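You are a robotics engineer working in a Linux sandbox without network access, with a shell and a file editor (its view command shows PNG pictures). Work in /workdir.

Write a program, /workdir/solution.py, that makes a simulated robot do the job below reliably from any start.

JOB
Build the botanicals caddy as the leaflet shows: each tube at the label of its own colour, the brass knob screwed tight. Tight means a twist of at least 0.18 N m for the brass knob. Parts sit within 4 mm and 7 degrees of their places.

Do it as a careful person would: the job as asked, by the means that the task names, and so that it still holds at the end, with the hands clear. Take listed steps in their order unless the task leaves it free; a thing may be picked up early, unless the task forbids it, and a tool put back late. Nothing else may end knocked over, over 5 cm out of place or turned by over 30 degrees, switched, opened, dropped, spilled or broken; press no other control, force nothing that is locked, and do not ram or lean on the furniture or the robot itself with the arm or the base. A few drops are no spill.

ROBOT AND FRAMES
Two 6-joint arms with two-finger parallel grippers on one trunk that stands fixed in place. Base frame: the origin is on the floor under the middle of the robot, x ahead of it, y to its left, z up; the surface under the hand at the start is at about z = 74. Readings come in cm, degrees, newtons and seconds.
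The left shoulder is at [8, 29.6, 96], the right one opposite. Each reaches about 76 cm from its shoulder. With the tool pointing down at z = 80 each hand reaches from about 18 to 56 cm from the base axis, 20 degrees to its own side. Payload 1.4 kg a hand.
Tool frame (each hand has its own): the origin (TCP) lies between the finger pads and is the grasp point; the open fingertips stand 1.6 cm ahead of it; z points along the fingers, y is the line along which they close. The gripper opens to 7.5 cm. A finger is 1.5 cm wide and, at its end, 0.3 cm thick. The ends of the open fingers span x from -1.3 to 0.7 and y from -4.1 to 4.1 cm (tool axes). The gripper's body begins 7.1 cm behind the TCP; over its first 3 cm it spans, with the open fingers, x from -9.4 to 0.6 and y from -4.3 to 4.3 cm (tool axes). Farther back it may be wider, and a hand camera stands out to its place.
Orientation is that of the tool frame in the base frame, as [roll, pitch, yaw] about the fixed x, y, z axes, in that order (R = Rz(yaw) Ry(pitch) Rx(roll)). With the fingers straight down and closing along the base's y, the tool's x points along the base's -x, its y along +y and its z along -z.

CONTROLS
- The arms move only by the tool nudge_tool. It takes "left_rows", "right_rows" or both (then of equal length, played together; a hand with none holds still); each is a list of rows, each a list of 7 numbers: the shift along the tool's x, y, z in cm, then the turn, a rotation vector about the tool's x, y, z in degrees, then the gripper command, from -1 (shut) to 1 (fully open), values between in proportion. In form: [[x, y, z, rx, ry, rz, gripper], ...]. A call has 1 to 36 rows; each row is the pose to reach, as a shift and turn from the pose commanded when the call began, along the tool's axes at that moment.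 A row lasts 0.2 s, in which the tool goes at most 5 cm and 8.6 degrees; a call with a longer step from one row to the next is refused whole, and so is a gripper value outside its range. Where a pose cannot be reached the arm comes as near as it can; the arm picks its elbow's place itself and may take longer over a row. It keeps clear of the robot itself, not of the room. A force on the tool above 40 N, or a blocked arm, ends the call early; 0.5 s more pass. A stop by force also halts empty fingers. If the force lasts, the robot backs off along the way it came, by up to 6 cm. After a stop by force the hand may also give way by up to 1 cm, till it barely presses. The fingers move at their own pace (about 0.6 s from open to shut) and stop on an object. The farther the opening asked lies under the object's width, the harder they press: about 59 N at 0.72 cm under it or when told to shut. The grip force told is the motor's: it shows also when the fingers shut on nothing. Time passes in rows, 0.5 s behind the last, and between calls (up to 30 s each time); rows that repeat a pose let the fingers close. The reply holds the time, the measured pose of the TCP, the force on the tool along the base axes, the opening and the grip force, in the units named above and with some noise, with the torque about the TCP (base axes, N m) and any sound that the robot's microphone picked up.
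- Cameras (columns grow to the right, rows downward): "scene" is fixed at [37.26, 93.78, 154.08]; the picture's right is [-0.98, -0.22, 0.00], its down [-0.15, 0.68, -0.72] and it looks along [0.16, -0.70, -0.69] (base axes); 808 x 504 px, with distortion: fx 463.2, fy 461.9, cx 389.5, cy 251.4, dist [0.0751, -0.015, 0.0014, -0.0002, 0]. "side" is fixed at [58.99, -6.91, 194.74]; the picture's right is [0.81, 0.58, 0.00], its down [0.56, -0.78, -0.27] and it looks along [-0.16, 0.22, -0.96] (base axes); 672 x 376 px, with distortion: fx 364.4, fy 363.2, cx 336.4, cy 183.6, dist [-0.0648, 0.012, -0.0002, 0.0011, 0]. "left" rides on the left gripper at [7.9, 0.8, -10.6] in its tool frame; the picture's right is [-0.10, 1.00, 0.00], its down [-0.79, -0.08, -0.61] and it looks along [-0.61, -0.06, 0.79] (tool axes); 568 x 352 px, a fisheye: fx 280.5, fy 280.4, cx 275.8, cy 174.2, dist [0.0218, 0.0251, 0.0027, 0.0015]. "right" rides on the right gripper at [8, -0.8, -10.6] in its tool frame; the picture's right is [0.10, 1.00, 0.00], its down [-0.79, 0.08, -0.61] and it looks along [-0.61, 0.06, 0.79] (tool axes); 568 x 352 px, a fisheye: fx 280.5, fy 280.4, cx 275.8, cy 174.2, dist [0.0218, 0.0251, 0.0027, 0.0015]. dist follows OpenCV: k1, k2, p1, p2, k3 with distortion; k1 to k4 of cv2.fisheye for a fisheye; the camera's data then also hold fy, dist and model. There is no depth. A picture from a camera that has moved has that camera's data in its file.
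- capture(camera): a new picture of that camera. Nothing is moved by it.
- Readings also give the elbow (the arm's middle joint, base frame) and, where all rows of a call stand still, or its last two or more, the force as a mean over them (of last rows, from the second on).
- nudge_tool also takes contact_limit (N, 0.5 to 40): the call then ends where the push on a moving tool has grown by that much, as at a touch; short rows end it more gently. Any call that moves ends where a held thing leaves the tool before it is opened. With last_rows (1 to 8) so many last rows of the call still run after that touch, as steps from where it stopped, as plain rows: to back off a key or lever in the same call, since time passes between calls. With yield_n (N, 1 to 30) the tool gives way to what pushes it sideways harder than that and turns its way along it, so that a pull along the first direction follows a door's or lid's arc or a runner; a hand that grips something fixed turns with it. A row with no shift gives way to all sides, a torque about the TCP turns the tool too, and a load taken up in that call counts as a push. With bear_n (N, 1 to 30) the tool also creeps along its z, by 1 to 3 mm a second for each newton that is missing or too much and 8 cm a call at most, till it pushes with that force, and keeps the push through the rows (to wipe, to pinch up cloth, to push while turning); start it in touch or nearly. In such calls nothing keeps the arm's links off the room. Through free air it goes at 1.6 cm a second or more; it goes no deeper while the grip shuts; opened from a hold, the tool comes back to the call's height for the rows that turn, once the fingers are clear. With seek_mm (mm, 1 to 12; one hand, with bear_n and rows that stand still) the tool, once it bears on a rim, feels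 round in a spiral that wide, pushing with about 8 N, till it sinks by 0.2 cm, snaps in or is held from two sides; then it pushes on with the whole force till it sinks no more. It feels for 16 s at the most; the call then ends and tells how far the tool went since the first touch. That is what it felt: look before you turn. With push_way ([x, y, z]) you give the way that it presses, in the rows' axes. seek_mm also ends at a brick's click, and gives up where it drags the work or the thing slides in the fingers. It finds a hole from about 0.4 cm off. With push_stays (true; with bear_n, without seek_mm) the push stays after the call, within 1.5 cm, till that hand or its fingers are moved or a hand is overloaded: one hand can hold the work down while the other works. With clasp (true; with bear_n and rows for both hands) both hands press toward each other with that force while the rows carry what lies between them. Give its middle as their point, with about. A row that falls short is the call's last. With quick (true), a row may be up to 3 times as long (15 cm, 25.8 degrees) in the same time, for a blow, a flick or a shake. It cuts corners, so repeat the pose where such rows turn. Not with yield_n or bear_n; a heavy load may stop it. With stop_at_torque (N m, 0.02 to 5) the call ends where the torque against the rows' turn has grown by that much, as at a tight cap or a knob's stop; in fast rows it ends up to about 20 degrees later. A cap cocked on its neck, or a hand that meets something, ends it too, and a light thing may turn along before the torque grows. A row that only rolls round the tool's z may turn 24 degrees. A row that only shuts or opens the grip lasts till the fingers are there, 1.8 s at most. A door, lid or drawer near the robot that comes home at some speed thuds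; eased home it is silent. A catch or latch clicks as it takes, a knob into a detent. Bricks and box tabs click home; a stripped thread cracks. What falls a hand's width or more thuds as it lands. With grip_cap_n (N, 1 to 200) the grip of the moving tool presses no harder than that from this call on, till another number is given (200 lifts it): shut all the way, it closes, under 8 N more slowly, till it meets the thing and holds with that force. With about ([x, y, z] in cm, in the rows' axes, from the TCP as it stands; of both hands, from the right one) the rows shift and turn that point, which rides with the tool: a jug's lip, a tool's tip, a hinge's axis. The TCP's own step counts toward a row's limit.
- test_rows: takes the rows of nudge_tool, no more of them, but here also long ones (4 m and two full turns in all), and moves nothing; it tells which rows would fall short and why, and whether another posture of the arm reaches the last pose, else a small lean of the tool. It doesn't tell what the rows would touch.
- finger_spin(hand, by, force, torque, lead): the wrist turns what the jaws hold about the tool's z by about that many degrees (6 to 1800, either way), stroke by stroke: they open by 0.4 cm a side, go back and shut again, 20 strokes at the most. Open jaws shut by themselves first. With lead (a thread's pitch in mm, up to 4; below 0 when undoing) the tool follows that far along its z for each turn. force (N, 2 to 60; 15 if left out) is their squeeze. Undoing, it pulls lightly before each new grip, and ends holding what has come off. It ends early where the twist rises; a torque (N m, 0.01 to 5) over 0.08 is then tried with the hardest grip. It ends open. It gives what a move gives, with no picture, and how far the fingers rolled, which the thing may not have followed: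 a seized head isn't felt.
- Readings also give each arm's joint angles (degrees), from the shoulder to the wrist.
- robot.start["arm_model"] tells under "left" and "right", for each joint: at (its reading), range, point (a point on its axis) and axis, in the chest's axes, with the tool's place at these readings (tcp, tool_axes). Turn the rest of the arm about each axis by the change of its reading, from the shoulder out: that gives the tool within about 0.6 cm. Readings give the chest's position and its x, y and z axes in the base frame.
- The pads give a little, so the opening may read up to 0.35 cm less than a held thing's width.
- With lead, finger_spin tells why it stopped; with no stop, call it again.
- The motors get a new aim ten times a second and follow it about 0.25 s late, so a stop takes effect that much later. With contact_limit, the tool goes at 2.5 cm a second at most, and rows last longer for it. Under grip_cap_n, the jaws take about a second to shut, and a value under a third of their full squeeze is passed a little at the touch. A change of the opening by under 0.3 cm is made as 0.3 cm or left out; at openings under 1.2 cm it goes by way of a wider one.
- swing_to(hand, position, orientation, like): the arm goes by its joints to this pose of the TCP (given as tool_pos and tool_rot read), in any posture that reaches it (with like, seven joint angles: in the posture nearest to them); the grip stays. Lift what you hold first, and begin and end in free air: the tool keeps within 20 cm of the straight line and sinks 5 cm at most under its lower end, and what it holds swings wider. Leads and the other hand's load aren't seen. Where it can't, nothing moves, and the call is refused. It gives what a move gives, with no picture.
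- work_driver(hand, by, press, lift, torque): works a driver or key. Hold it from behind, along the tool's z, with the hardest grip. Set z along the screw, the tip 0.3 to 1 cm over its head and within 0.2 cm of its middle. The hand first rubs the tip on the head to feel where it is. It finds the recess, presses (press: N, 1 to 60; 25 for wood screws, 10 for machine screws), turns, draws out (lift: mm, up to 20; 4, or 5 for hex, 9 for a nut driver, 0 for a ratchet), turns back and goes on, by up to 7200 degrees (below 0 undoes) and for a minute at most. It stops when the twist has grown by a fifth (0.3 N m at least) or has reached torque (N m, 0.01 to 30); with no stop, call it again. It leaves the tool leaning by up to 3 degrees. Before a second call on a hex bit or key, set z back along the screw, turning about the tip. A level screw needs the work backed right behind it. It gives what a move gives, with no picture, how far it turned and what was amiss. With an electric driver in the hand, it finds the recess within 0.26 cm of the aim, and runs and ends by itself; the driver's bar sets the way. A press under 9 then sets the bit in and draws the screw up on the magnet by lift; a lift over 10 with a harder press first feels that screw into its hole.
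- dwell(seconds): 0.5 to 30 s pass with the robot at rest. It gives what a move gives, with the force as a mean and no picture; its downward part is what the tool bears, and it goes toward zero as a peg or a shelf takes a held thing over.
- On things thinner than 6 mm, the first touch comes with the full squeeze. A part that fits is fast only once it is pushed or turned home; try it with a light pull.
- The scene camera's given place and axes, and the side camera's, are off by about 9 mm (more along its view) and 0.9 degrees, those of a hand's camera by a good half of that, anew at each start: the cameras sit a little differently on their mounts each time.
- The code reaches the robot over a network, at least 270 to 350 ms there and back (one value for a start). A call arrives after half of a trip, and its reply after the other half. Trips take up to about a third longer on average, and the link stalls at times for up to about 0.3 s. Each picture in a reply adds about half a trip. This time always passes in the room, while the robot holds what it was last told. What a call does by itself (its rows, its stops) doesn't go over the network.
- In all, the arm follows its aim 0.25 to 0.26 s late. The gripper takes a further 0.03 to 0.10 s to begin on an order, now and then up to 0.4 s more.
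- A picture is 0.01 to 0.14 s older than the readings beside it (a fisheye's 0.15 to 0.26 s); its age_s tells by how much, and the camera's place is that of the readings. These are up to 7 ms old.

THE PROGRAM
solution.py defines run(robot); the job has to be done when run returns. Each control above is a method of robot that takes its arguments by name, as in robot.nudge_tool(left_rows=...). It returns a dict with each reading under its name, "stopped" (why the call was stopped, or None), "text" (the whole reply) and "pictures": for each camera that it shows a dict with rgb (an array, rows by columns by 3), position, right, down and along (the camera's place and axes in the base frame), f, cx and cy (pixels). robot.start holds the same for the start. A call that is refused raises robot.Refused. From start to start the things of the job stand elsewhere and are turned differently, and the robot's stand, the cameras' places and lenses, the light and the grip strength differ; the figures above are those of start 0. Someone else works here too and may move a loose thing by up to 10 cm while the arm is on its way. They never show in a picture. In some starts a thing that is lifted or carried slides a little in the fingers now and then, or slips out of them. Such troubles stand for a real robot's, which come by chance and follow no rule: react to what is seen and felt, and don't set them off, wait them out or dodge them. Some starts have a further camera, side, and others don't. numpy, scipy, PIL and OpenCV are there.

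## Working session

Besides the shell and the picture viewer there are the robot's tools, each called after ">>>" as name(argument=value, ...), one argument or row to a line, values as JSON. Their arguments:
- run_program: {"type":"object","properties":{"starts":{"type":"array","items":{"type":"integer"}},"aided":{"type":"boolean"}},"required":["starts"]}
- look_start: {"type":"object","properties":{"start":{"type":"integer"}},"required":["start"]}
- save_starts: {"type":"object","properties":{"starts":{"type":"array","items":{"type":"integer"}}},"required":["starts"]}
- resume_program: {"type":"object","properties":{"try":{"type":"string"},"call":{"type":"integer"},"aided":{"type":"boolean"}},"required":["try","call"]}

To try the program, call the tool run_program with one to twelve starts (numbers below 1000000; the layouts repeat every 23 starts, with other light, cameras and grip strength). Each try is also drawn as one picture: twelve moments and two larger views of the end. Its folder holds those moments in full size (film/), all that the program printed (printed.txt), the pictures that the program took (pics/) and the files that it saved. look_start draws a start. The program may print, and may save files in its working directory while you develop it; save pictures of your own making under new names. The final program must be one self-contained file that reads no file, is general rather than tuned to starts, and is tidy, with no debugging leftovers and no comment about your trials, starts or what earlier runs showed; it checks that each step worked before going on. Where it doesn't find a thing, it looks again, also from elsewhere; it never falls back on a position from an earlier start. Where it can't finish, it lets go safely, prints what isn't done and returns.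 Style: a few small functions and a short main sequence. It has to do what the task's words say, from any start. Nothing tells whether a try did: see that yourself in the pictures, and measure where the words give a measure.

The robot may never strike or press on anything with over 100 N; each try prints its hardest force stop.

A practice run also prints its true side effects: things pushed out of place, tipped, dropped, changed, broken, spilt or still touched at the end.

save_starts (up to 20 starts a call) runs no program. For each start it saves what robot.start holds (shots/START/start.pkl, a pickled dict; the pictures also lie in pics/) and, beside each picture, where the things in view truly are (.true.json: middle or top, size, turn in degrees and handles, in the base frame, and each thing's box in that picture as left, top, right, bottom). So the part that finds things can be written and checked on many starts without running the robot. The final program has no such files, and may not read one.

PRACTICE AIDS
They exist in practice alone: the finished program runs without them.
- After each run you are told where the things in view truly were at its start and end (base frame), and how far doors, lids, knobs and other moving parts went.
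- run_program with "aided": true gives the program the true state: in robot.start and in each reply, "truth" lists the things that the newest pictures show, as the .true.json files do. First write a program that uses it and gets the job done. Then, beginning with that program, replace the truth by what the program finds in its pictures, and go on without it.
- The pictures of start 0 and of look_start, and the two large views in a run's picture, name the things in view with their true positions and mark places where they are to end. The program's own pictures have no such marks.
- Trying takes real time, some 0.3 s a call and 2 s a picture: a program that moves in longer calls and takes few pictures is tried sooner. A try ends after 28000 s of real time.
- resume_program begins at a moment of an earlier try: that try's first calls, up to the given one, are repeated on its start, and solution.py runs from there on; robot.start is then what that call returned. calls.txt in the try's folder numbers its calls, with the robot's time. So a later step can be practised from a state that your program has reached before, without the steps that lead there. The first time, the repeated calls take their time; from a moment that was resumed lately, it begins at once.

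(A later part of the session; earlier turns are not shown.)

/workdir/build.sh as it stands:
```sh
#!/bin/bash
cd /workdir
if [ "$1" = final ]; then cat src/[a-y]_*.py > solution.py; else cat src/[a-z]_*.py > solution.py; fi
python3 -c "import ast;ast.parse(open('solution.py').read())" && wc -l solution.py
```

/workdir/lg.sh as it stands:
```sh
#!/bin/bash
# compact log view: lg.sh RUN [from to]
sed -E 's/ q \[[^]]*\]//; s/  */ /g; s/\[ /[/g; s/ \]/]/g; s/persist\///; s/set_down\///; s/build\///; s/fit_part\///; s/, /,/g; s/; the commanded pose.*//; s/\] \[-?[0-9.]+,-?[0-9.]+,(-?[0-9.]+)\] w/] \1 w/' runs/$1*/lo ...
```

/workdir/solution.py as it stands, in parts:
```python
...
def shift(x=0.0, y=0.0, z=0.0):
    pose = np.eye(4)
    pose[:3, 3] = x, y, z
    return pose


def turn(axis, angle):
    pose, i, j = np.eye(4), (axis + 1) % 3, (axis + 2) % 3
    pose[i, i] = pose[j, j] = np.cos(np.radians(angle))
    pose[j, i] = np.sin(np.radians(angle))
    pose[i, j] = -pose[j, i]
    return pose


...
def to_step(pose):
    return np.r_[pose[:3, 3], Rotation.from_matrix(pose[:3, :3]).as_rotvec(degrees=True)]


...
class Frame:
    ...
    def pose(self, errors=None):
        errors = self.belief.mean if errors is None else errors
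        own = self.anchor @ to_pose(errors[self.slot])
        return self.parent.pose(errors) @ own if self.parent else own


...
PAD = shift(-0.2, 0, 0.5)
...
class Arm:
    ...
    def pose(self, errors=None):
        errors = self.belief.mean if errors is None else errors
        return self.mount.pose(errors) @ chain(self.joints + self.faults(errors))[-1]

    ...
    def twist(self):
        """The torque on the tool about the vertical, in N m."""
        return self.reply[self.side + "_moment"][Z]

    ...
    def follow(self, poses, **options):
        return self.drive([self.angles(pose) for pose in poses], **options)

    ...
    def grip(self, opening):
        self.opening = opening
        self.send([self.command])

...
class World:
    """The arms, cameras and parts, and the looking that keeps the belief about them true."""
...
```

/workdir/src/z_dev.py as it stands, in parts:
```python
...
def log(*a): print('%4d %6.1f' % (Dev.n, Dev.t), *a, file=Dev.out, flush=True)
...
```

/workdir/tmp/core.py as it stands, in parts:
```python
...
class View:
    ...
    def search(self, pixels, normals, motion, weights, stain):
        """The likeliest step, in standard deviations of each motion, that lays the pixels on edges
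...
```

```bash
cd /workdir; ./lg.sh 026_start246 78 125 | grep -v 'track .* tube' | head -50; echo; sed -E 's/  */ /g; s/persist\/tighten\///' runs/026_start246/log.txt | awk '$1>=580 && $1<=612' | grep -v track | cut -c1-230
```

```text
 78 181.8 l stack_rod/let_go/move 7 [46.7 -1.1 82.6] miss [0.15 -0.2 0.26] F [-0.6,0.5,-1.5] 0.03 w 3.38
 81 183.2 track base ok 48 35 48 35 35 48 at [47.01 -1.22 81.15] tilt 0.0 | err [0.11 -0.02 0.05] tt 0 yawerr 0.2
 81 183.2 track sleeve ok 28 14 28 14 12 27 at [46.97 -1.19 78.15] tilt 0.2 | err [0.06 -0.08 0.01] tt 0
 81 183.2 PLAN left guide plate cost 4.5 tilt 35
 82 190.8 l stack_rod/fetch/pick_up/travel 24 [48.2 21.8 82.6] miss [-0.11 -0.02 -0.04] F [-0.8,0.9,1.5] 0.03 w 4.67
 84 192.1 track guide plate ok 64 64 at [50.2 21.63 75.25] tilt 0.0 | err [0.17 -0.05 0.] tt 0 yawerr -0.2
 85 195.0 l stack_rod/fetch/pick_up/move 7 [49.8 21.6 78.] miss [0.01 -0.06 -0.03] F [-3.5,-0.3,0.7] 0.08 w 4.67
 87 196.3 track guide plate ok 75 76 at [50.2 21.65 75.25] tilt 0.0 | err [0.17 -0.02 0.] tt 0 yawerr -0.2
 88 199.0 l stack_rod/fetch/pick_up/move 6 [49.8 21.7 76.7] miss [0.08 -0.01 0.13] F [-0.3,-0.8,0.8] 0.05 w 4.67
 89 200.8 l stack_rod/fetch/pick_up/take/grip 1 [49.8 21.7 76.6] F [-1.1,0.5,2.5] -0.02 w 2.44
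 90 203.1 TROUBLE the guide plate is not in the fingers
 90 203.1 l stack_rod/fetch/pick_up/move 9 [49.5 21.8 79.4] miss [-0.28 0.06 -0.27] F [-1.4,0.9,-2.0] 0.02 w 0.0
 90 203.1 !! stopped in row 9 (left hand): the held thing left the tool
 91 204.5 l stack_rod/recover/free_hand/grip 1 [49.6 21.8 79.4] F [0.0,-0.4,-0.2] 0.01 w 4.97
 92 210.0 l stack_rod/recover/survey/go_lookout/travel 23 [27.8 32.1 97.7] miss [0.03 0. 0.18] F [2.5,-0.5,1.5] 0.05 w 4.97
 94 216.2 r stack_rod/recover/survey/go_lookout/travel 22 [27.6 -32.1 97.4] miss [-0.15 -0.05 -0.11] F [-0.1,0.7,-1.8] 0.02 w 7.5
 99 217.6 track base ok 28 21 28 30 28 21 28 30 30 28 21 28 at [47.05 -1.24 81.15] tilt 0.0 | err [0.15 -0.04 0.05] tt 0 yawerr 0.2
 99 217.6 find guide plate at [49.54 21.8 75.26] tilt 0.1 | err [0.09 -0.06 0.01] tt 0 yawerr -0.1
 99 217.6 track sleeve ok 12 9 10 0 12 9 10 0 0 10 8 12 at [58.92 34.98 76.08] tilt 0.1 | err [0.17 0.01 -0.07] tt 0
 99 217.6 track knob ok 24 15 0 15 24 15 0 15 15 0 15 24 at [74.09 24.32 75.79] tilt 0.0 | err [0.14 -0.05 -0.06] tt 0
 99 217.6 PLAN left guide plate cost 6.5 tilt 25
 100 254.7 l stack_rod/fetch/pick_up/travel 21 [48.1 21.3 82.6] miss [-0.15 -0.09 -0.14] F [0.1,0.1,2.0] -0.04 w 4.67
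 102 256.0 track guide plate ok 66 66 at [49.53 21.82 75.27] tilt 0.1 | err [0.08 -0.05 0.01] tt 0 yawerr -0.1
 103 258.9 l stack_rod/fetch/pick_up/move 7 [49. 21.5 78.] miss [-0.1 0.1 -0.13] F [-0.8,-1.1,0.7] 0.01 w 4.67
 105 260.2 track guide plate ok 71 71 at [49.53 21.83 75.27] tilt 0.1 | err [0.09 -0.05 0.01] tt 0 yawerr -0.1
 106 263.0 l stack_rod/fetch/pick_up/move 6 [49.2 21.6 76.8] miss [0. -0.09 0.15] F [-0.1,0.1,1.4] 0.0 w 4.67
 107 264.7 l stack_rod/fetch/pick_up/take/grip 1 [49.2 21.6 76.7] F [-0.9,-0.2,1.7] 0.05 w 2.35
 108 267.4 l stack_rod/fetch/pick_up/move 9 [48.8 21.8 79.3] miss [-0.38 0.13 -0.44] F [0.5,0.2,-2.7] 0.04 w 2.35
 109 272.6 r stack_rod/go_watch/travel 22 [40.3 -19.4 93.2] miss [0.5 0.07 0.42] F [-2.0,-1.0,0.3] -0.03 w 7.5
 110 280.1 l stack_rod/travel 33 [47. -0.3 92.2] miss [0.02 0.28 -0.35] F [-4.3,3.1,-1.8] 0.05 w 2.35
 113 281.4 track base ok 15 34 15 34 34 15 at [47.04 -1.22 81.16] tilt 0.0 | err [0.14 -0.02 0.06] tt 0 yawerr 0.3
 113 281.4 track guide plate ok 37 23 37 23 23 37 at [47.26 -0.63 90.78] tilt 1.1 | err [0.02 -0.1 0.03] tt 1 yawerr -0.3
 114 284.6 l stack_rod/enter/lower/move 4 [46.7 -0.8 91.7] miss [-0.13 0.07 -0.24] F [4.6,-3.1,0.4] -0.03 w 2.35
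 117 285.9 track base ok 14 35 15 35 35 14 at [47.05 -1.23 81.15] tilt 0.0 | err [0.15 -0.03 0.05] tt 0 yawerr 0.3
 117 285.9 track guide plate ok 37 23 37 23 23 37 at [46.9 -1.15 90.16] tilt 0.5 | err [-0.05 -0.02 0.1] tt 1 yawerr -0.0
 118 289.1 l stack_rod/enter/lower/move 4 [46.8 -1. 91.4] miss [0.08 0.09 0.04] F [2.0,-2.3,-1.2] 0.03 w 2.35
 119 290.3 l stack_rod/enter/trim 2 [46.9 -0.9 91.4] miss [0.05 -0.04 0.01] F [6.1,-4.0,0.1] -0.05 w 2.35
 120 291.6 l stack_rod/enter/trim 2 [46.8 -0.9 91.3] miss [-0.04 0.07 -0.07] F [4.4,-2.2,-1.2] -0.02 w 2.35
 121 292.8 l stack_rod/enter/trim 2 [46.9 -0.9 91.3] miss [0.04 0.02 0.01] F [0.1,-0.3,-1.7] -0.03 w 2.35
 122 294.1 l stack_rod/enter/trim 2 [46.8 -0.8 91.3] miss [-0.03 0.03 -0.05] F [3.8,-3.2,-0.4] -0.01 w 2.35
 123 297.1 l stack_rod/enter/lower/move 11 [46.8 -0.8 89.3] miss [-0.03 0.1 -0.24] F [0.5,-0.4,-0.7] 0.07 w 2.35

 580 1219.5 l fasten/stroke/move 27 [46.9 -1.1 89.7] miss [ 0.04 -0.02 -0.13] q [ 0.1 -0.7 1.6 -1.4 0.2 0.2] F [-3.5, 3.7, -0.5] [-0.04, 0.03, -0.06] w 4.99
 581 1221.2 l fasten/stroke/grip 1 [46.9 -1.2 89.7] F [0.0, 1.4, 0.5] [-0.17, 0.04, -0.07] w 3.1
 582 1222.9 l fasten/stroke 4 [46.8 -1.3 89.7] miss [0.29 0.1 0.02] q [ 0.3 0.1 -0.1 -0.3 0. -0.2] F [4.7, -3.9, 1.3] [-0.17, 0.08, 0.09] w 3.08
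 583 1226.1 l fasten/stroke 19 [46.9 -1.1 89.7] miss [-0.12 -0.34 -0.1 ] q [ -2.6 -9.5 18.3 -19.9 -16.3 -45.8] F [0.6, 0.0, 0.3] [0.12, 0.06, -0.11] w 3.08
 583 1226.1 !! stopped in row 11 (left hand): the torque grew by the amount asked; the commanded pose is now the measured one ['stopped in row 11 (left hand): the torque grew by the amount asked; the commanded pose is now the meas
 584 1227.4 l fasten/stroke/grip 1 [46.9 -1.1 89.6] F [-0.2, -1.4, 0.3] [-0.01, -0.02, -0.05] w 4.99
 585 1231.8 l fasten/stroke/move 17 [46.8 -1. 89.8] miss [-0.04 0.14 0.02] q [-0. 0.7 -1.4 1.5 -0.5 -1.2] F [-1.6, 3.3, -1.0] [-0.01, 0.02, -0.01] w 4.99
 586 1233.0 l fasten/stroke/trim 2 [46.7 -1.1 89.6] miss [-0.09 0.19 -0.21] q [ 0. 0.1 0.4 0.1 -0.3 -0.1] F [-5.1, 5.3, -0.5] [0.01, -0.07, 0.0] w 4.99
 587 1234.4 l fasten/stroke/grip 1 [46.7 -1.3 89.6] F [-4.5, 4.8, -0.7] [-0.24, -0.15, -0.06] w 3.1
 588 1236.0 l fasten/stroke 4 [46.7 -1.3 89.6] miss [ 0.24 0.14 -0.08] q [ 0.2 1. -1.7 1.5 -1. -2.9] F [3.2, -1.8, 0.4] [0.02, 0.0, 0.37] w 3.08
 590 1238.7 TROUBLE the left arm fell short
 590 1238.7 l fasten/stroke/grip 1 [46.7 -1.3 89.6] F [0.8, 0.9, -0.4] [-0.03, 0.06, -0.01] w 4.97
 590 1238.7 !! None ["left hand out of reach, approached as far as the arm can: row 1 (row 1: the arm can't take that pose from this posture; short by 0.0 cm and 3.0 degrees)"]
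 591 1244.6 l fasten/persist/recover/survey/go_lookout/travel 25 [27.8 32.1 97.5] miss [ 0.04 0.02 -0.07] q [ 0.1 -0.1 0.3 -0.4 0. -0.1] F [1.5, -0.9, 0.4] [0.0, -0.02, -0.01] w 4.97
 592 1247.2 r fasten/persist/recover/survey/go_lookout/travel 9 [ 27.7 -32.1 97.5] miss [ 0. 0.04 -0. ] q [ 0.2 0. -0. 0. 0.2 0.3] F [-0.3, -0.7, 0.9] [0.03, 0.02, -0.04] w 7.45
 598 1254.8 r fasten/go_lookout/travel 9 [ 27.7 -32. 97.4] miss [-0.02 0.04 -0.01] q [ 0.1 -0. 0.1 -0. 0. 0.3] F [-0.2, -0.1, 1.0] [0.03, 0.01, 0.0] w 7.45
 599 1260.5 l fasten/travel 24 [46.5 -0.9 92.4] miss [-0.23 0.19 -0.04] q [ 0. -0.3 0.5 0.3 0.2 -0.1] F [-2.9, 5.5, -0.8] [-0.01, 0.02, -0.03] w 4.97
 602 1264.4 l fasten/stroke/move 5 [46.5 -1.3 89.3] miss [-0.07 0.04 -0.4 ] q [-0. 0.2 0.4 -0.4 0.1 0.2] F [-3.3, 3.8, -0.9] [-0.04, -0.03, 0.05] w 4.97
 603 1266.1 l fasten/stroke/grip 1 [46.5 -1.4 89.2] F [-0.3, 2.4, 1.0] [-0.3, 0.01, 0.0] w 3.08
 604 1267.7 l fasten/stroke 4 [46.6 -1.2 89.2] miss [ 0.15 0.17 -0.32] q [ 0.1 0.6 -0.4 0.6 -1. -3. ] F [3.3, -4.4, 0.0] [0.03, 0.01, 0.63] w 3.1
 605 1269.0 l fasten/stroke/grip 1 [46.5 -1.2 89.4] F [2.2, -3.1, 0.0] [0.04, -0.02, 0.07] w 4.99
 606 1271.0 l fasten/stroke/move 6 [46.9 -1.3 89.8] miss [ 0.11 -0.13 0.15] q [-0. 0.1 -0.3 -0.1 -0.1 0.4] F [-4.2, 6.1, -1.4] [-0.01, -0.06, -0.03] w 4.99
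 607 1272.3 l fasten/stroke/trim 2 [46.7 -1.4 89.9] miss [ 0.04 -0.06 0.15] q [-0. 0.2 -0.6 0.6 -0. -0.4] F [-2.3, 2.7, 0.5] [0.03, -0.03, 0.0] w 4.99
 608 1273.5 l fasten/stroke/grip 1 [46.6 -1.3 89.8] F [-1.0, 1.9, -0.4] [0.18, 0.08, 0.03] w 3.08
 609 1275.2 l fasten/stroke 4 [46.6 -1.3 89.8] miss [0.21 0.15 0.28] q [-0.1 -0. -0.3 0.5 -1.6 -2.5] F [2.4, -5.4, 1.1] [0.06, 0.07, 0.59] w 3.08
 610 1276.4 l fasten/stroke/grip 1 [46.5 -1.4 89.8] F [2.6, -2.5, 0.7] [0.06, 0.0, 0.05] w 4.99
 611 1278.5 l fasten/move 6 [46.6 -1.5 92.5] miss [ 0.07 -0.14 -0.25] q [ 0. 0.5 -0.3 -0.1 0.2 0.1] F [0.5, 1.2, -1.2] [0.0, -0.04, 0.02] w 4.99
```

```bash
cd /workdir; grep -il crack runs/*/log.txt runs/*/printed.txt | head; python3 - <<'E'
import re,glob,ast
for f in sorted(glob.glob('runs/*/log.txt')):
    T=[]
    for l in open(f):
        m=re.search(r' F (\[.*?\]) (?:M )?(\[.*?\]) w (3\.[01])',l)
        if m:
            try: T.append(ast.literal_eval(m.group(2))[2])
            except Exception: pass
    if T and max(T)>.5: print(f.split('/')[1],max(T),end=' | ')
E
echo; grep -l finger_spin runs/*/calls.txt | head; grep -h -o "heard: [a-z ,]*" runs/*/log.txt | sort | uniq -c
```

```text
008_start9 0.59 | 010_start60 0.88 | 012_start103 0.81 | 012_start106 0.59 | 012_start108 0.81 | 012_start109 0.62 | 012_start95 0.53 | 015_start101 0.63 | 016_start102 0.69 | 020_start120 0.61 | 020_start142 0.7 | 023_start137 0.59 | 026_start150 0.85 | 026_start240 0.62 | 026_start241 0.8 | 026_start244 0.87 | 026_start245 0.78 | 026_start246 0.63 | 026_start247 0.74 | 026_start251 1.01 | 026_start252 0.87 | 
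     24 heard: thud
      1 heard: thud, thud
```

```bash
cd /workdir; ./lg.sh 026_start251 566 580 | grep -v track | cut -c1-140; ./build.sh final; cat >> solution.py <<'E'
def run(robot):
    world = World(robot); arm = world.arms['left']; arm.opening = 0
    P = arm.pose(); c = shift(*(P @ PAD)[:3, 3])
    for k in range(1, 16):
        arm.follow([c @ turn(Z, -4 * k) @ inv(c) @ P] * 2, free=False)
        ex = [l for l in arm.reply['text'].split('\n') if 'heard' in l or 'stopped' in l]
        print(4 * k, round(to_step(arm.pose() @ inv(P))[-1], 1), arm.twist(), arm.width, *ex, end=' | ')
    arm.grip(5)
E
```

```text
 566 1165.9 l fasten/tighten/stroke/grip 1 [45.3 4.7 89.8] F [0.9,-1.3,0.3] -0.08 w 4.99
 567 1170.8 l fasten/tighten/stroke/move 20 [45.3 4.7 89.8] miss [0.06 0.06 -0.02] F [-2.5,1.5,-0.4] -0.01 w 4.99
 568 1172.0 l fasten/tighten/stroke/trim 2 [45.2 4.5 89.8] miss [0. -0. 0.01] F [-1.4,1.6,-0.7] -0.04 w 4.99
 569 1173.3 l fasten/tighten/stroke/grip 1 [45.2 4.4 89.8] F [-2.6,3.4,-0.1] -0.04 w 3.09
 570 1175.0 l fasten/tighten/stroke 4 [45.2 4.4 89.8] miss [0.25 0.06 0.15] F [3.4,-4.0,1.8] 0.68 w 3.09
 571 1176.2 l fasten/tighten/stroke/grip 1 [45.1 4.4 89.8] F [3.4,-2.8,1.3] 0.04 w 4.99
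 572 1178.2 l fasten/tighten/stroke/move 6 [45.2 4.6 89.9] miss [-0.06 -0.02 0.07] F [-3.4,3.4,-2.7] -0.03 w 4.99
 573 1179.5 l fasten/tighten/stroke/grip 1 [45.2 4.5 89.9] F [-3.2,3.9,-0.5] 0.0 w 3.09
 574 1181.2 l fasten/tighten/stroke 4 [45.1 4.4 89.9] miss [0.17 0.05 0.22] F [2.2,-3.6,2.8] 1.01 w 3.12
 575 1182.4 l fasten/tighten/stroke/grip 1 [44.9 4.6 89.5] F [2.4,-1.7,0.6] 0.06 w 5.02
 576 1184.5 l fasten/tighten/move 6 [44.9 4.5 91.9] miss [-0.02 -0.1 -0.55] F [1.7,-0.9,-1.1] 0.01 w 5.02
 579 1191.8 l withdraw/go_lookout/travel 22 [27.2 31.7 97.8] miss [-0.48 -0.37 0.22] F [2.0,-1.0,0.2] -0.01 w 5.02
1390 solution.py
```

>>> resume_program(
  try="026_start251",
  call=573,
)

```text
start 251: the program ran to its end; ended at 1200 s after 16 calls; force stops 0; side effects: none; picture: runs/027_start251/film.png
truly, at the start (base frame, cm): marble caddy base middle [45.8, 4.5, 81.1], turned 7.0 degrees; walnut sleeve middle [31.3, 23.2, 76.1], turned -1.0 degrees; walnut sleeve middle [31.1, 42.3, 76.1], turned -99.0 degrees; bamboo guide plate middle [51.1, 25.8, 75.2], turned 176.0 degrees; blue-capped pea flower tube middle [38.2, -21.7, 79.8], turned -147.0 degrees; red-capped hibiscus tube middle [61.6, -19.9, 79.8], turned -83.0 degrees; yellow-capped chamomile tube middle [41.2, -16.9, 79.8], turned -129.0 degrees; purple-capped lavender tube middle [59.4, -14.7, 79.8], turned -65.0 degrees; green-capped mint tube middle [44.2, -12.2, 79.8], turned -111.0 degrees; pink-capped rose tube middle [35.3, -26.4, 79.8], turned -102.0 degrees; orange-capped calendula tube middle [63.8, -25.0, 79.8], turned -38.0 degrees; brass knob middle [68.8, 41.5, 75.8], turned -36.0 degrees; bamboo tube holder middle [39.7, -19.3, 75.3], turned -122.0 degrees
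truly, at the end (base frame, cm): marble caddy base middle [45.8, 4.5, 81.1], turned 6.0 degrees; walnut sleeve middle [45.8, 4.6, 84.7], turned -10.0 degrees; walnut sleeve middle [45.9, 4.6, 78.1], turned 179.0 degrees; bamboo guide plate middle [45.9, 4.7, 81.4], turned 160.0 degrees; blue-capped pea flower tube middle [46.5, -1.1, 80.1], turned -136.0 degrees; red-capped hibiscus tube middle [50.7, 1.6, 80.1], turned -47.0 degrees; yellow-capped chamomile tube middle [51.3, 6.5, 80.1], turned -135.0 degrees; purple-capped lavender tube middle [47.8, 10.1, 80.1], turned -28.0 degrees; green-capped mint tube middle [42.7, 9.5, 80.1], turned -100.0 degrees; pink-capped rose tube middle [40.1, 5.3, 80.1], turned -74.0 degrees; orange-capped calendula tube middle [41.6, 0.5, 80.1], turned 0.0 degrees; brass knob middle [45.8, 4.6, 88.6], turned -106.0 degrees; bamboo tube holder middle [39.6, -19.3, 75.3], turned -122.0 degrees; bamboo tube holder middle [61.4, -19.9, 75.3], turned -66.0 degrees; leaflet middle [82.7, -2.5, 87.3], turned -79.0 degrees
4 -0.9 0.64 3.12 | 8 -4.8 0.8 3.12 | 12 -9.7 0.76 3.09 | 16 -14.5 0.62 3.07 | 20 -17.7 0.71 3.07 | 24 -21.2 0.8 3.07 | 28 -25.4 0.89 3.09 | 32 -30.0 0.86 3.09 | 36 -33.7 0.97 3.09 | 40 -38.6 0.77 3.09 | 44 -42.7 0.61 3.07 | 48 -45.4 0.64 3.07 | 52 -49.3 0.7 3.07 | 56 -53.2 0.75 3.09 | 60 -56.6 1.1 3.12 |
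```

```bash
cd /workdir; ./build.sh; python3 -c "print([299+k for k in (2,3,4,6,7,8,9,13,18,19,20,11)], 299%23)"
```

```text
1501 solution.py
[301, 302, 303, 305, 306, 307, 308, 312, 317, 318, 319, 310] 0
```

>>> run_program(
  starts=[301,302,303,305,306,307,308,312,317,318,319,310],
  aided=true,
)

```text
start 301: the program ran to its end; ended at 1193 s after 578 calls; force stops 0; side effects: none; picture: runs/028_start301/film.png
truly, at the start (base frame, cm): marble caddy base middle [52.3, -1.7, 81.1], turned -90.0 degrees; walnut sleeve middle [42.1, 36.6, 76.1], turned -78.0 degrees; walnut sleeve middle [55.2, 39.4, 76.1], turned 154.0 degrees; bamboo guide plate middle [48.7, 23.5, 75.2], turned -78.0 degrees; blue-capped pea flower tube middle [36.5, -25.9, 79.8], turned -108.0 degrees; red-capped hibiscus tube middle [49.6, -26.5, 79.8], turned -96.0 degrees; yellow-capped chamomile tube middle [35.8, -20.4, 79.8], turned -90.0 degrees; purple-capped lavender tube middle [48.7, -21.0, 79.8], turned -78.0 degrees; green-capped mint tube middle [35.1, -14.8, 79.8], turned -72.0 degrees; pink-capped rose tube middle [37.2, -31.5, 79.8], turned -63.0 degrees; orange-capped calendula tube middle [50.6, -32.1, 79.8], turned -51.0 degrees; brass knob middle [69.9, 39.9, 75.8], turned 51.0 degrees; bamboo tube holder middle [36.2, -23.1, 75.3], turned -83.0 degrees; bamboo tube holder middle [49.6, -26.5, 75.3], turned -80.0 degrees; bamboo valve holder middle [-12.0, -58.7, 75.1], turned 180.0 degrees
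truly, at the end (base frame, cm): marble caddy base middle [52.3, -1.7, 81.1], turned -90.0 degrees; walnut sleeve middle [52.3, -1.7, 84.7], turned -121.0 degrees; walnut sleeve middle [52.3, -1.8, 78.1], turned 83.0 degrees; bamboo guide plate middle [52.3, -1.8, 81.4], turned -90.0 degrees; blue-capped pea flower tube middle [46.5, -1.7, 80.1], turned -91.0 degrees; red-capped hibiscus tube middle [48.8, -6.2, 80.1], turned -71.0 degrees; yellow-capped chamomile tube middle [53.8, -7.4, 80.1], turned -81.0 degrees; purple-capped lavender tube middle [57.7, -4.3, 80.1], turned -44.0 degrees; green-capped mint tube middle [57.6, 0.9, 80.1], turned -63.0 degrees; pink-capped rose tube middle [53.6, 4.1, 80.1], turned -54.0 degrees; orange-capped calendula tube middle [48.8, 2.9, 80.1], turned -17.0 degrees; brass knob middle [52.3, -1.7, 88.6], turned -13.0 degrees; bamboo tube holder middle [36.1, -23.2, 75.3], turned -83.0 degrees; bamboo tube holder middle [49.6, -26.5, 75.3], turned -80.0 degrees
The caddy is built and its knob is tight.

start 302: the program ran to its end; ended at 1320 s after 604 calls; force stops 0; side effects: none; picture: runs/028_start302/film.png
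truly, at the start (base frame, cm): marble caddy base middle [57.7, 0.4, 81.1], turned 87.0 degrees; walnut sleeve middle [42.4, 48.2, 76.1], turned 169.0 degrees; walnut sleeve middle [63.2, 36.9, 76.1], turned 17.0 degrees; bamboo guide plate middle [43.6, 26.0, 75.2], turned 7.0 degrees; blue-capped pea flower tube middle [40.1, -21.8, 79.8], turned -96.0 degrees; red-capped hibiscus tube middle [55.1, -22.8, 79.8], turned -120.0 degrees; yellow-capped chamomile tube middle [38.3, -16.5, 79.8], turned -78.0 degrees; purple-capped lavender tube middle [56.5, -17.4, 79.8], turned -102.0 degrees; green-capped mint tube middle [36.5, -11.2, 79.8], turned -60.0 degrees; pink-capped rose tube middle [41.9, -27.1, 79.8], turned -51.0 degrees; orange-capped calendula tube middle [53.8, -28.3, 79.8], turned -75.0 degrees; brass knob middle [61.7, 19.7, 75.8], turned -46.0 degrees; bamboo tube holder middle [39.2, -19.2, 75.3], turned -71.0 degrees; bamboo tube holder middle [55.1, -22.8, 75.3], turned -104.0 degrees
truly, at the end (base frame, cm): marble caddy base middle [57.6, 0.4, 81.1], turned 87.0 degrees; walnut sleeve middle [57.6, 0.4, 84.7], turned 115.0 degrees; walnut sleeve middle [57.5, 0.4, 78.1], turned -34.0 degrees; bamboo guide plate middle [57.6, 0.4, 81.4], turned -16.0 degrees; blue-capped pea flower tube middle [63.4, 0.1, 80.1], turned -47.0 degrees; red-capped hibiscus tube middle [61.4, 4.6, 80.1], turned -62.0 degrees; yellow-capped chamomile tube middle [56.7, 6.1, 80.1], turned -73.0 degrees; purple-capped lavender tube middle [52.4, 3.2, 80.1], turned -82.0 degrees; green-capped mint tube middle [52.3, -1.8, 80.1], turned -47.0 degrees; pink-capped rose tube middle [56.0, -5.2, 80.1], turned -29.0 degrees; orange-capped calendula tube middle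 [60.9, -4.4, 80.1], turned -70.0 degrees; brass knob middle [57.6, 0.4, 88.6], turned -85.0 degrees; bamboo tube holder middle [39.0, -19.2, 75.3], turned -72.0 degrees; bamboo tube holder middle [54.5, -23.0, 75.3], turned -105.0 degrees
Looking again: the sleeve is not where it should be.
The caddy is built and its knob is tight.

start 303: the program ran to its end; ended at 1227 s after 593 calls; force stops 0; side effects: none; picture: runs/028_start303/film.png
truly, at the start (base frame, cm): marble caddy base middle [49.2, -1.2, 81.1], turned -88.0 degrees; walnut sleeve middle [54.7, 17.3, 76.1], turned -64.0 degrees; walnut sleeve middle [35.6, 38.3, 76.1], turned 80.0 degrees; bamboo guide plate middle [34.3, 22.2, 75.2], turned -66.0 degrees; blue-capped pea flower tube middle [40.8, -31.4, 79.8], turned -116.0 degrees; red-capped hibiscus tube middle [52.3, -27.6, 79.8], turned -114.0 degrees; yellow-capped chamomile tube middle [40.9, -25.8, 79.8], turned -98.0 degrees; purple-capped lavender tube middle [53.1, -22.1, 79.8], turned -96.0 degrees; green-capped mint tube middle [41.0, -20.2, 79.8], turned -80.0 degrees; pink-capped rose tube middle [40.7, -37.0, 79.8], turned -71.0 degrees; orange-capped calendula tube middle [51.5, -33.1, 79.8], turned -69.0 degrees; brass knob middle [43.8, 42.4, 75.8], turned 107.0 degrees; bamboo tube holder middle [40.9, -28.6, 75.3], turned -91.0 degrees
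truly, at the end (base frame, cm): marble caddy base middle [49.2, -1.2, 81.1], turned -89.0 degrees; walnut sleeve middle [49.3, -1.2, 84.7], turned 36.0 degrees; bamboo guide plate middle [49.2, -1.1, 81.4], turned -89.0 degrees; blue-capped pea flower tube middle [43.5, -1.2, 80.1], turned -81.0 degrees; red-capped hibiscus tube middle [45.8, -5.7, 80.1], turned -87.0 degrees; yellow-capped chamomile tube middle [50.8, -6.7, 80.1], turned -80.0 degrees; purple-capped lavender tube middle [54.6, -3.5, 80.1], turned -95.0 degrees; green-capped mint tube middle [54.5, 1.6, 80.1], turned -62.0 degrees; pink-capped rose tube middle [50.3, 4.5, 80.1], turned -10.0 degrees; orange-capped calendula tube middle [45.6, 3.3, 80.1], turned -34.0 degrees; brass knob middle [49.3, -1.2, 88.6], turned 42.0 degrees; bamboo tube holder middle [40.8, -28.6, 75.3], turned -91.0 degrees; bamboo tube holder middle [52.3, -27.6, 75.3], turned -98.0 degrees
Looking again: the left arm fell short.
The caddy is built and its knob is tight.

start 305: the program ran to its end; ended at 1153 s after 565 calls; force stops 0; side effects: none; picture: runs/028_start305/film.png
truly, at the start (base frame, cm): marble caddy base middle [49.4, 5.0, 81.1], turned -102.0 degrees; walnut sleeve middle [38.4, 30.2, 76.1], turned -76.0 degrees; walnut sleeve middle [41.6, 39.0, 76.1], turned 47.0 degrees; bamboo guide plate middle [55.9, 32.0, 75.2], turned 90.0 degrees; blue-capped pea flower tube middle [43.5, -28.0, 79.8], turned -121.0 degrees; red-capped hibiscus tube middle [55.1, -21.4, 79.8], turned -121.0 degrees; yellow-capped chamomile tube middle [44.1, -22.4, 79.8], turned -103.0 degrees; purple-capped lavender tube middle [56.5, -16.0, 79.8], turned -103.0 degrees; green-capped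 mint tube middle [44.7, -16.8, 79.8], turned -85.0 degrees; pink-capped rose tube middle [42.9, -33.5, 79.8], turned -76.0 degrees; orange-capped calendula tube middle [53.7, -26.8, 79.8], turned -76.0 degrees; brass knob middle [56.0, 51.6, 75.8], turned 107.0 degrees; bamboo tube holder middle [43.8, -25.2, 75.3], turned -96.0 degrees; bamboo tube holder middle [55.1, -21.4, 75.3], turned -105.0 degrees
truly, at the end (base frame, cm): marble caddy base middle [49.4, 5.0, 81.1], turned -102.0 degrees; walnut sleeve middle [49.5, 5.0, 84.7], turned -99.0 degrees; bamboo guide plate middle [49.5, 5.0, 81.4], turned 52.0 degrees; blue-capped pea flower tube middle [43.9, 6.3, 80.1], turned -82.0 degrees; red-capped hibiscus tube middle [45.0, 1.4, 80.1], turned -90.0 degrees; yellow-capped chamomile tube middle [49.7, -0.8, 80.1], turned -82.0 degrees; purple-capped lavender tube middle [54.2, 1.5, 80.1], turned -98.0 degrees; green-capped mint tube middle [55.2, 6.5, 80.1], turned -63.0 degrees; pink-capped rose tube middle [52.0, 10.3, 80.1], turned -4.0 degrees; orange-capped calendula tube middle [46.9, 10.1, 80.1], turned -37.0 degrees; brass knob middle [49.5, 5.0, 88.6], turned 32.0 degrees; bamboo tube holder middle [43.7, -25.2, 75.3], turned -96.0 degrees; bamboo tube holder middle [55.0, -21.4, 75.3], turned -105.0 degrees
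The caddy is built and its knob is tight.

start 306: the program ran to its end; ended at 1251 s after 587 calls; force stops 0; side effects: none; picture: runs/028_start306/film.png
truly, at the start (base frame, cm): marble caddy base middle [52.5, 4.2, 81.1], turned -93.0 degrees; walnut sleeve middle [43.4, 45.4, 76.1], turned -167.0 degrees; walnut sleeve middle [50.6, 44.7, 76.1], turned -81.0 degrees; bamboo guide plate middle [37.6, 26.3, 75.2], turned -95.0 degrees; blue-capped pea flower tube middle [41.0, -24.2, 79.8], turned -96.0 degrees; red-capped hibiscus tube middle [54.6, -17.1, 79.8], turned -130.0 degrees; yellow-capped chamomile tube middle [39.2, -18.9, 79.8], turned -78.0 degrees; purple-capped lavender tube middle [56.9, -12.0, 79.8], turned -112.0 degrees; green-capped mint tube middle [37.4, -13.6, 79.8], turned -60.0 degrees; pink-capped rose tube middle [42.7, -29.5, 79.8], turned -51.0 degrees; orange-capped calendula tube middle [52.3, -22.2, 79.8], turned -85.0 degrees; brass knob middle [58.0, 42.1, 75.8], turned 170.0 degrees; bamboo tube holder middle [40.1, -21.6, 75.3], turned -71.0 degrees; bamboo tube holder middle [54.6, -17.1, 75.3], turned -114.0 degrees
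truly, at the end (base frame, cm): marble caddy base middle [52.5, 4.2, 81.1], turned -93.0 degrees; walnut sleeve middle [52.6, 4.3, 84.7], turned 146.0 degrees; bamboo guide plate middle [52.5, 4.2, 81.4], turned -94.0 degrees; blue-capped pea flower tube middle [46.8, 4.7, 80.1], turned -73.0 degrees; red-capped hibiscus tube middle [48.8, -0.1, 80.1], turned -124.0 degrees; yellow-capped chamomile tube middle [53.5, -1.5, 80.1], turned -72.0 degrees; purple-capped lavender tube middle [57.7, 1.5, 80.1], turned -106.0 degrees; green-capped mint tube middle [57.9, 6.5, 80.1], turned -54.0 degrees; pink-capped rose tube middle [54.3, 9.7, 80.1], turned -62.0 degrees; orange-capped calendula tube middle [49.2, 8.9, 80.1], turned -61.0 degrees; brass knob middle [52.6, 4.2, 88.6], turned 104.0 degrees; bamboo tube holder middle [40.0, -21.6, 75.3], turned -71.0 degrees; bamboo tube holder middle [54.3, -17.2, 75.3], turned -114.0 degrees
Looking again: the sleeve is not where it should be.
The caddy is built and its knob is tight.

start 307: the program ran to its end; ended at 1129 s after 561 calls; force stops 0; side effects: none; picture: runs/028_start307/film.png
truly, at the start (base frame, cm): marble caddy base middle [47.0, 4.4, 81.1], turned -180.0 degrees; walnut sleeve middle [39.6, 31.7, 76.1], turned 69.0 degrees; walnut sleeve middle [57.5, 49.3, 76.1], turned 74.0 degrees; bamboo guide plate middle [62.0, 26.6, 75.2], turned -76.0 degrees; blue-capped pea flower tube middle [44.9, -22.4, 79.8], turned -115.0 degrees; red-capped hibiscus tube middle [61.0, -22.4, 79.8], turned -83.0 degrees; yellow-capped chamomile tube middle [44.9, -16.8, 79.8], turned -97.0 degrees; purple-capped lavender tube middle [58.8, -17.3, 79.8], turned -65.0 degrees; green-capped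 mint tube middle [44.8, -11.2, 79.8], turned -79.0 degrees; pink-capped rose tube middle [44.9, -28.0, 79.8], turned -70.0 degrees; orange-capped calendula tube middle [63.2, -27.6, 79.8], turned -38.0 degrees; brass knob middle [56.3, 41.1, 75.8], turned 27.0 degrees; bamboo tube holder middle [44.9, -19.6, 75.3], turned -90.0 degrees
truly, at the end (base frame, cm): marble caddy base middle [47.0, 4.4, 81.1], turned -180.0 degrees; walnut sleeve middle [47.1, 4.3, 84.7], turned 45.0 degrees; walnut sleeve middle [47.0, 4.3, 78.1], turned 39.0 degrees; bamboo guide plate middle [47.1, 4.3, 81.4], turned -78.0 degrees; blue-capped pea flower tube middle [47.1, 10.2, 80.1], turned -102.0 degrees; red-capped hibiscus tube middle [42.6, 8.0, 80.1], turned -62.0 degrees; yellow-capped chamomile tube middle [41.4, 3.1, 80.1], turned -75.0 degrees; purple-capped lavender tube middle [44.6, -0.8, 80.1], turned -51.0 degrees; green-capped mint tube middle [49.6, -0.8, 80.1], turned -57.0 degrees; pink-capped rose tube middle [52.8, 3.0, 80.1], turned -22.0 degrees; orange-capped calendula tube middle [51.5, 8.0, 80.2], turned -16.0 degrees; brass knob middle [47.0, 4.3, 88.6], turned -36.0 degrees; bamboo tube holder middle [44.7, -19.6, 75.3], turned -90.0 degrees; bamboo tube holder middle [60.8, -22.5, 75.3], turned -67.0 degrees
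The caddy is built and its knob is tight.

start 308: the program ran to its end; ended at 1305 s after 622 calls; force stops 0; side effects: none; picture: runs/028_start308/film.png
truly, at the start (base frame, cm): marble caddy base middle [55.3, 5.0, 81.1], turned 75.0 degrees; walnut sleeve middle [40.7, 33.9, 76.1], turned 117.0 degrees; walnut sleeve middle [49.7, 50.5, 76.1], turned 41.0 degrees; bamboo guide plate middle [57.8, 29.1, 75.2], turned 81.0 degrees; blue-capped pea flower tube middle [37.6, -25.0, 79.8], turned -106.0 degrees; red-capped hibiscus tube middle [62.1, -20.4, 79.8], turned -83.0 degrees; yellow-capped chamomile tube middle [36.7, -19.5, 79.8], turned -88.0 degrees; purple-capped lavender tube middle [59.9, -15.3, 79.8], turned -65.0 degrees; green-capped mint tube middle [35.8, -13.9, 79.8], turned -70.0 degrees; pink-capped rose tube middle [38.4, -30.5, 79.8], turned -61.0 degrees; orange-capped calendula tube middle [64.3, -25.6, 79.8], turned -38.0 degrees; brass knob middle [55.0, 42.8, 75.8], turned -167.0 degrees; bamboo tube holder middle [37.1, -22.2, 75.3], turned -81.0 degrees
truly, at the end (base frame, cm): marble caddy base middle [55.4, 5.0, 81.1], turned 75.0 degrees; walnut sleeve middle [55.3, 5.0, 84.7], turned 88.0 degrees; walnut sleeve middle [55.3, 5.0, 78.1], turned -3.0 degrees; bamboo guide plate middle [55.3, 5.0, 81.4], turned 24.0 degrees; blue-capped pea flower tube middle [61.0, 3.5, 80.1], turned -69.0 degrees; red-capped hibiscus tube middle [60.0, 8.6, 80.1], turned -72.0 degrees; yellow-capped chamomile tube middle [55.5, 10.9, 80.1], turned -120.0 degrees; purple-capped lavender tube middle [51.0, 8.8, 80.1], turned -46.0 degrees; green-capped mint tube middle [49.7, 3.9, 80.1], turned -59.0 degrees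; pink-capped rose tube middle [52.6, 0.0, 80.1], turned -32.0 degrees; orange-capped calendula tube middle [57.7, -0.2, 80.1], turned -19.0 degrees; brass knob middle [55.3, 5.0, 88.6], turned 141.0 degrees; bamboo tube holder middle [37.0, -22.3, 75.3], turned -81.0 degrees; bamboo tube holder middle [61.8, -20.5, 75.3], turned -67.0 degrees
Looking again: the sleeve is not where it should be.
The caddy is built and its knob is tight.

start 312: the program ran to its end; ended at 1351 s after 622 calls; force stops 0; side effects: none; picture: runs/028_start312/film.png
truly, at the start (base frame, cm): marble caddy base middle [52.0, 4.3, 81.1], turned -84.0 degrees; walnut sleeve middle [46.0, 19.3, 76.1], turned -72.0 degrees; walnut sleeve middle [67.2, 39.7, 76.1], turned 49.0 degrees; bamboo guide plate middle [45.4, 31.1, 75.2], turned -85.0 degrees; blue-capped pea flower tube middle [40.3, -26.6, 79.8], turned -98.0 degrees; red-capped hibiscus tube middle [58.1, -19.6, 79.8], turned -94.0 degrees; yellow-capped chamomile tube middle [38.7, -21.3, 79.8], turned -80.0 degrees; purple-capped lavender tube middle [56.9, -14.2, 79.8], turned -76.0 degrees; green-capped mint tube middle [37.0, -15.9, 79.8], turned -62.0 degrees; pink-capped rose tube middle [41.9, -32.0, 79.8], turned -53.0 degrees; orange-capped calendula tube middle [59.3, -25.1, 79.8], turned -49.0 degrees; brass knob middle [62.0, 33.7, 75.8], turned 85.0 degrees; bamboo tube holder middle [39.5, -24.0, 75.3], turned -73.0 degrees
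truly, at the end (base frame, cm): marble caddy base middle [56.4, 11.8, 81.1], turned -83.0 degrees; walnut sleeve middle [56.4, 11.9, 84.7], turned -75.0 degrees; bamboo guide plate middle [56.4, 11.9, 81.4], turned -84.0 degrees; blue-capped pea flower tube middle [50.6, 11.2, 80.1], turned -58.0 degrees; red-capped hibiscus tube middle [53.3, 7.0, 80.1], turned -70.0 degrees; yellow-capped chamomile tube middle [58.3, 6.4, 80.1], turned -19.0 degrees; purple-capped lavender tube middle [62.0, 9.9, 80.1], turned -44.0 degrees; green-capped mint tube middle [61.3, 15.0, 80.1], turned -12.0 degrees; pink-capped rose tube middle [57.1, 17.7, 80.1], turned -64.0 degrees; orange-capped calendula tube middle [52.4, 16.0, 80.1], turned -16.0 degrees; brass knob middle [56.4, 11.8, 88.6], turned 47.0 degrees; bamboo tube holder middle [39.4, -24.1, 75.3], turned -73.0 degrees; bamboo tube holder middle [57.8, -19.7, 75.3], turned -78.0 degrees
Looking again: the base is not where it should be.
Looking again: the yellow tube is not where it should be.
The caddy is built and its knob is tight.

start 317: the program ran to its end; ended at 1250 s after 602 calls; force stops 0; side effects: none; picture: runs/028_start317/film.png
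truly, at the start (base frame, cm): marble caddy base middle [56.1, -1.9, 81.1], turned 89.0 degrees; walnut sleeve middle [45.8, 45.0, 76.1], turned 81.0 degrees; walnut sleeve middle [33.3, 29.1, 76.1], turned -84.0 degrees; bamboo guide plate middle [53.6, 25.2, 75.2], turned 77.0 degrees; blue-capped pea flower tube middle [39.6, -29.6, 79.8], turned -119.0 degrees; red-capped hibiscus tube middle [55.8, -23.8, 79.8], turned -82.0 degrees; yellow-capped chamomile tube middle [40.1, -24.0, 79.8], turned -101.0 degrees; purple-capped lavender tube middle [53.5, -18.7, 79.8], turned -64.0 degrees; green-capped mint tube middle [40.5, -18.4, 79.8], turned -83.0 degrees; pink-capped rose tube middle [39.2, -35.2, 79.8], turned -74.0 degrees; orange-capped calendula tube middle [58.1, -28.9, 79.8], turned -37.0 degrees; brass knob middle [67.3, 37.3, 75.8], turned -18.0 degrees; bamboo tube holder middle [39.8, -26.8, 75.3], turned -94.0 degrees; bamboo valve holder middle [-12.0, -58.7, 75.1], turned 180.0 degrees
truly, at the end (base frame, cm): marble caddy base middle [56.1, -1.9, 81.1], turned 89.0 degrees; walnut sleeve middle [56.0, -1.9, 78.1], turned 55.0 degrees; walnut sleeve middle [56.0, -1.9, 84.7], turned -152.0 degrees; bamboo guide plate middle [56.1, -1.9, 81.4], turned 37.0 degrees; blue-capped pea flower tube middle [61.8, -1.9, 80.1], turned -112.0 degrees; red-capped hibiscus tube middle [59.9, 2.5, 80.1], turned -57.0 degrees; yellow-capped chamomile tube middle [55.0, 3.9, 80.1], turned -85.0 degrees; purple-capped lavender tube middle [51.0, 0.8, 80.1], turned -40.0 degrees; green-capped mint tube middle [50.8, -4.3, 80.1], turned -84.0 degrees; pink-capped rose tube middle [54.6, -7.4, 80.1], turned -50.0 degrees; orange-capped calendula tube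 middle [59.6, -6.4, 80.1], turned -12.0 degrees; brass knob middle [56.1, -1.9, 88.6], turned -69.0 degrees; bamboo tube holder middle [39.8, -26.8, 75.3], turned -95.0 degrees; bamboo tube holder middle [55.7, -23.8, 75.3], turned -66.0 degrees
Looking again: the sleeve is not where it should be.
The caddy is built and its knob is tight.

start 318: the program ran to its end; ended at 1179 s after 579 calls; force stops 0; side effects: none; picture: runs/028_start318/film.png
truly, at the start (base frame, cm): marble caddy base middle [52.1, 4.2, 81.1], turned -89.0 degrees; walnut sleeve middle [53.1, 45.2, 76.1], turned 79.0 degrees; walnut sleeve middle [59.1, 45.1, 76.1], turned -14.0 degrees; bamboo guide plate middle [45.4, 27.3, 75.2], turned -92.0 degrees; blue-capped pea flower tube middle [34.3, -23.6, 79.8], turned -120.0 degrees; red-capped hibiscus tube middle [56.9, -19.5, 79.8], turned -104.0 degrees; yellow-capped chamomile tube middle [34.8, -18.0, 79.8], turned -102.0 degrees; purple-capped lavender tube middle [56.7, -13.9, 79.8], turned -86.0 degrees; green-capped mint tube middle [35.3, -12.4, 79.8], turned -84.0 degrees; pink-capped rose tube middle [33.8, -29.1, 79.8], turned -75.0 degrees; orange-capped calendula tube middle [57.1, -25.1, 79.8], turned -59.0 degrees; brass knob middle [61.9, 26.6, 75.8], turned -111.0 degrees; bamboo tube holder middle [34.6, -20.8, 75.3], turned -95.0 degrees; bamboo tube holder middle [56.9, -19.5, 75.3], turned -88.0 degrees
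truly, at the end (base frame, cm): marble caddy base middle [52.1, 4.2, 81.1], turned -89.0 degrees; walnut sleeve middle [52.2, 4.2, 84.7], turned 35.0 degrees; walnut sleeve middle [52.2, 4.2, 78.1], turned -48.0 degrees; bamboo guide plate middle [52.1, 4.2, 81.4], turned -89.0 degrees; blue-capped pea flower tube middle [46.3, 4.2, 80.1], turned -94.0 degrees; red-capped hibiscus tube middle [48.8, -0.3, 80.1], turned -86.0 degrees; yellow-capped chamomile tube middle [53.5, -1.4, 80.1], turned -76.0 degrees; purple-capped lavender tube middle [57.6, 1.8, 80.1], turned -43.0 degrees; green-capped mint tube middle [57.3, 6.8, 80.1], turned -119.0 degrees; pink-capped rose tube middle [53.4, 9.8, 80.1], turned -15.0 degrees; orange-capped calendula tube middle [48.6, 8.7, 80.1], turned -31.0 degrees; brass knob middle [52.2, 4.2, 88.6], turned -152.0 degrees; bamboo tube holder middle [34.5, -20.8, 75.3], turned -95.0 degrees; bamboo tube holder middle [56.7, -19.5, 75.3], turned -87.0 degrees
The caddy is built and its knob is tight.

start 319: the program ran to its end; ended at 1256 s after 591 calls; force stops 0; side effects: none; picture: runs/028_start319/film.png
truly, at the start (base frame, cm): marble caddy base middle [51.9, 4.5, 81.1], turned -88.0 degrees; walnut sleeve middle [34.0, 28.5, 76.1], turned -172.0 degrees; walnut sleeve middle [51.4, 21.0, 76.1], turned -130.0 degrees; bamboo guide plate middle [63.4, 30.5, 75.2], turned 5.0 degrees; blue-capped pea flower tube middle [32.7, -21.3, 79.8], turned -102.0 degrees; red-capped hibiscus tube middle [47.9, -17.8, 79.8], turned -86.0 degrees; yellow-capped chamomile tube middle [31.4, -15.9, 79.8], turned -84.0 degrees; purple-capped lavender tube middle [46.0, -12.6, 79.8], turned -68.0 degrees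; green-capped mint tube middle [30.2, -10.4, 79.8], turned -66.0 degrees; pink-capped rose tube middle [33.9, -26.8, 79.8], turned -57.0 degrees; orange-capped calendula tube middle [49.8, -23.1, 79.8], turned -41.0 degrees; brass knob middle [49.8, 43.0, 75.8], turned 143.0 degrees; bamboo tube holder middle [32.0, -18.6, 75.3], turned -77.0 degrees; bamboo tube holder middle [47.9, -17.8, 75.3], turned -70.0 degrees
truly, at the end (base frame, cm): marble caddy base middle [51.9, 4.5, 81.1], turned -88.0 degrees; walnut sleeve middle [52.0, 4.4, 84.7], turned 179.0 degrees; bamboo guide plate middle [51.9, 4.4, 81.4], turned -36.0 degrees; blue-capped pea flower tube middle [46.1, 4.4, 80.1], turned -83.0 degrees; red-capped hibiscus tube middle [48.6, -0.1, 80.1], turned -76.0 degrees; yellow-capped chamomile tube middle [53.6, -1.1, 80.1], turned -73.0 degrees; purple-capped lavender tube middle [57.3, 2.2, 80.1], turned -6.0 degrees; green-capped mint tube middle [57.1, 7.3, 80.1], turned -115.0 degrees; pink-capped rose tube middle [53.0, 10.3, 80.1], turned -3.0 degrees; orange-capped calendula tube middle [48.2, 9.0, 80.1], turned -20.0 degrees; brass knob middle [51.9, 4.5, 88.6], turned 86.0 degrees; bamboo tube holder middle [32.0, -18.6, 75.3], turned -77.0 degrees; bamboo tube holder middle [47.9, -17.8, 75.3], turned -71.0 degrees
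Looking again: the sleeve is not where it should be.
The caddy is built and its knob is tight.

start 310: the program ran to its end; ended at 1216 s after 581 calls; force stops 0; side effects: none; picture: runs/028_start310/film.png
truly, at the start (base frame, cm): marble caddy base middle [45.3, 5.0, 81.1], turned -163.0 degrees; walnut sleeve middle [77.9, 30.5, 76.1], turned 54.0 degrees; walnut sleeve middle [60.9, 15.9, 76.1], turned -116.0 degrees; bamboo guide plate middle [56.4, 27.8, 75.2], turned 84.0 degrees; blue-capped pea flower tube middle [51.3, -23.4, 79.8], turned -85.0 degrees; red-capped hibiscus tube middle [71.3, -9.0, 79.8], turned -124.0 degrees; yellow-capped chamomile tube middle [48.5, -18.5, 79.8], turned -67.0 degrees; purple-capped lavender tube middle [73.1, -3.7, 79.8], turned -106.0 degrees; green-capped mint tube middle [45.7, -13.7, 79.8], turned -49.0 degrees; pink-capped rose tube middle [54.1, -28.2, 79.8], turned -40.0 degrees; orange-capped calendula tube middle [69.6, -14.3, 79.8], turned -79.0 degrees; brass knob middle [59.7, 41.9, 75.8], turned 36.0 degrees; bamboo tube holder middle [49.9, -21.0, 75.3], turned -60.0 degrees
truly, at the end (base frame, cm): marble caddy base middle [41.3, 8.3, 81.1], turned -162.0 degrees; walnut sleeve middle [41.3, 8.3, 78.1], turned 40.0 degrees; walnut sleeve middle [41.3, 8.3, 84.7], turned -130.0 degrees; bamboo guide plate middle [41.3, 8.3, 81.4], turned 44.0 degrees; blue-capped pea flower tube middle [39.5, 13.8, 80.1], turned -71.0 degrees; red-capped hibiscus tube middle [35.9, 10.4, 80.1], turned -98.0 degrees; yellow-capped chamomile tube middle [36.3, 5.4, 80.1], turned -36.0 degrees; purple-capped lavender tube middle [40.5, 2.5, 80.1], turned -92.0 degrees; green-capped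 mint tube middle [45.4, 4.2, 80.1], turned -36.0 degrees; pink-capped rose tube middle [47.1, 8.8, 80.1], turned -43.0 degrees; orange-capped calendula tube middle [44.4, 13.2, 80.1], turned -48.0 degrees; brass knob middle [41.3, 8.3, 88.6], turned -18.0 degrees; bamboo tube holder middle [49.8, -21.0, 75.3], turned -60.0 degrees
Looking again: the base is not where it should be.
The caddy is built and its knob is tight.
```

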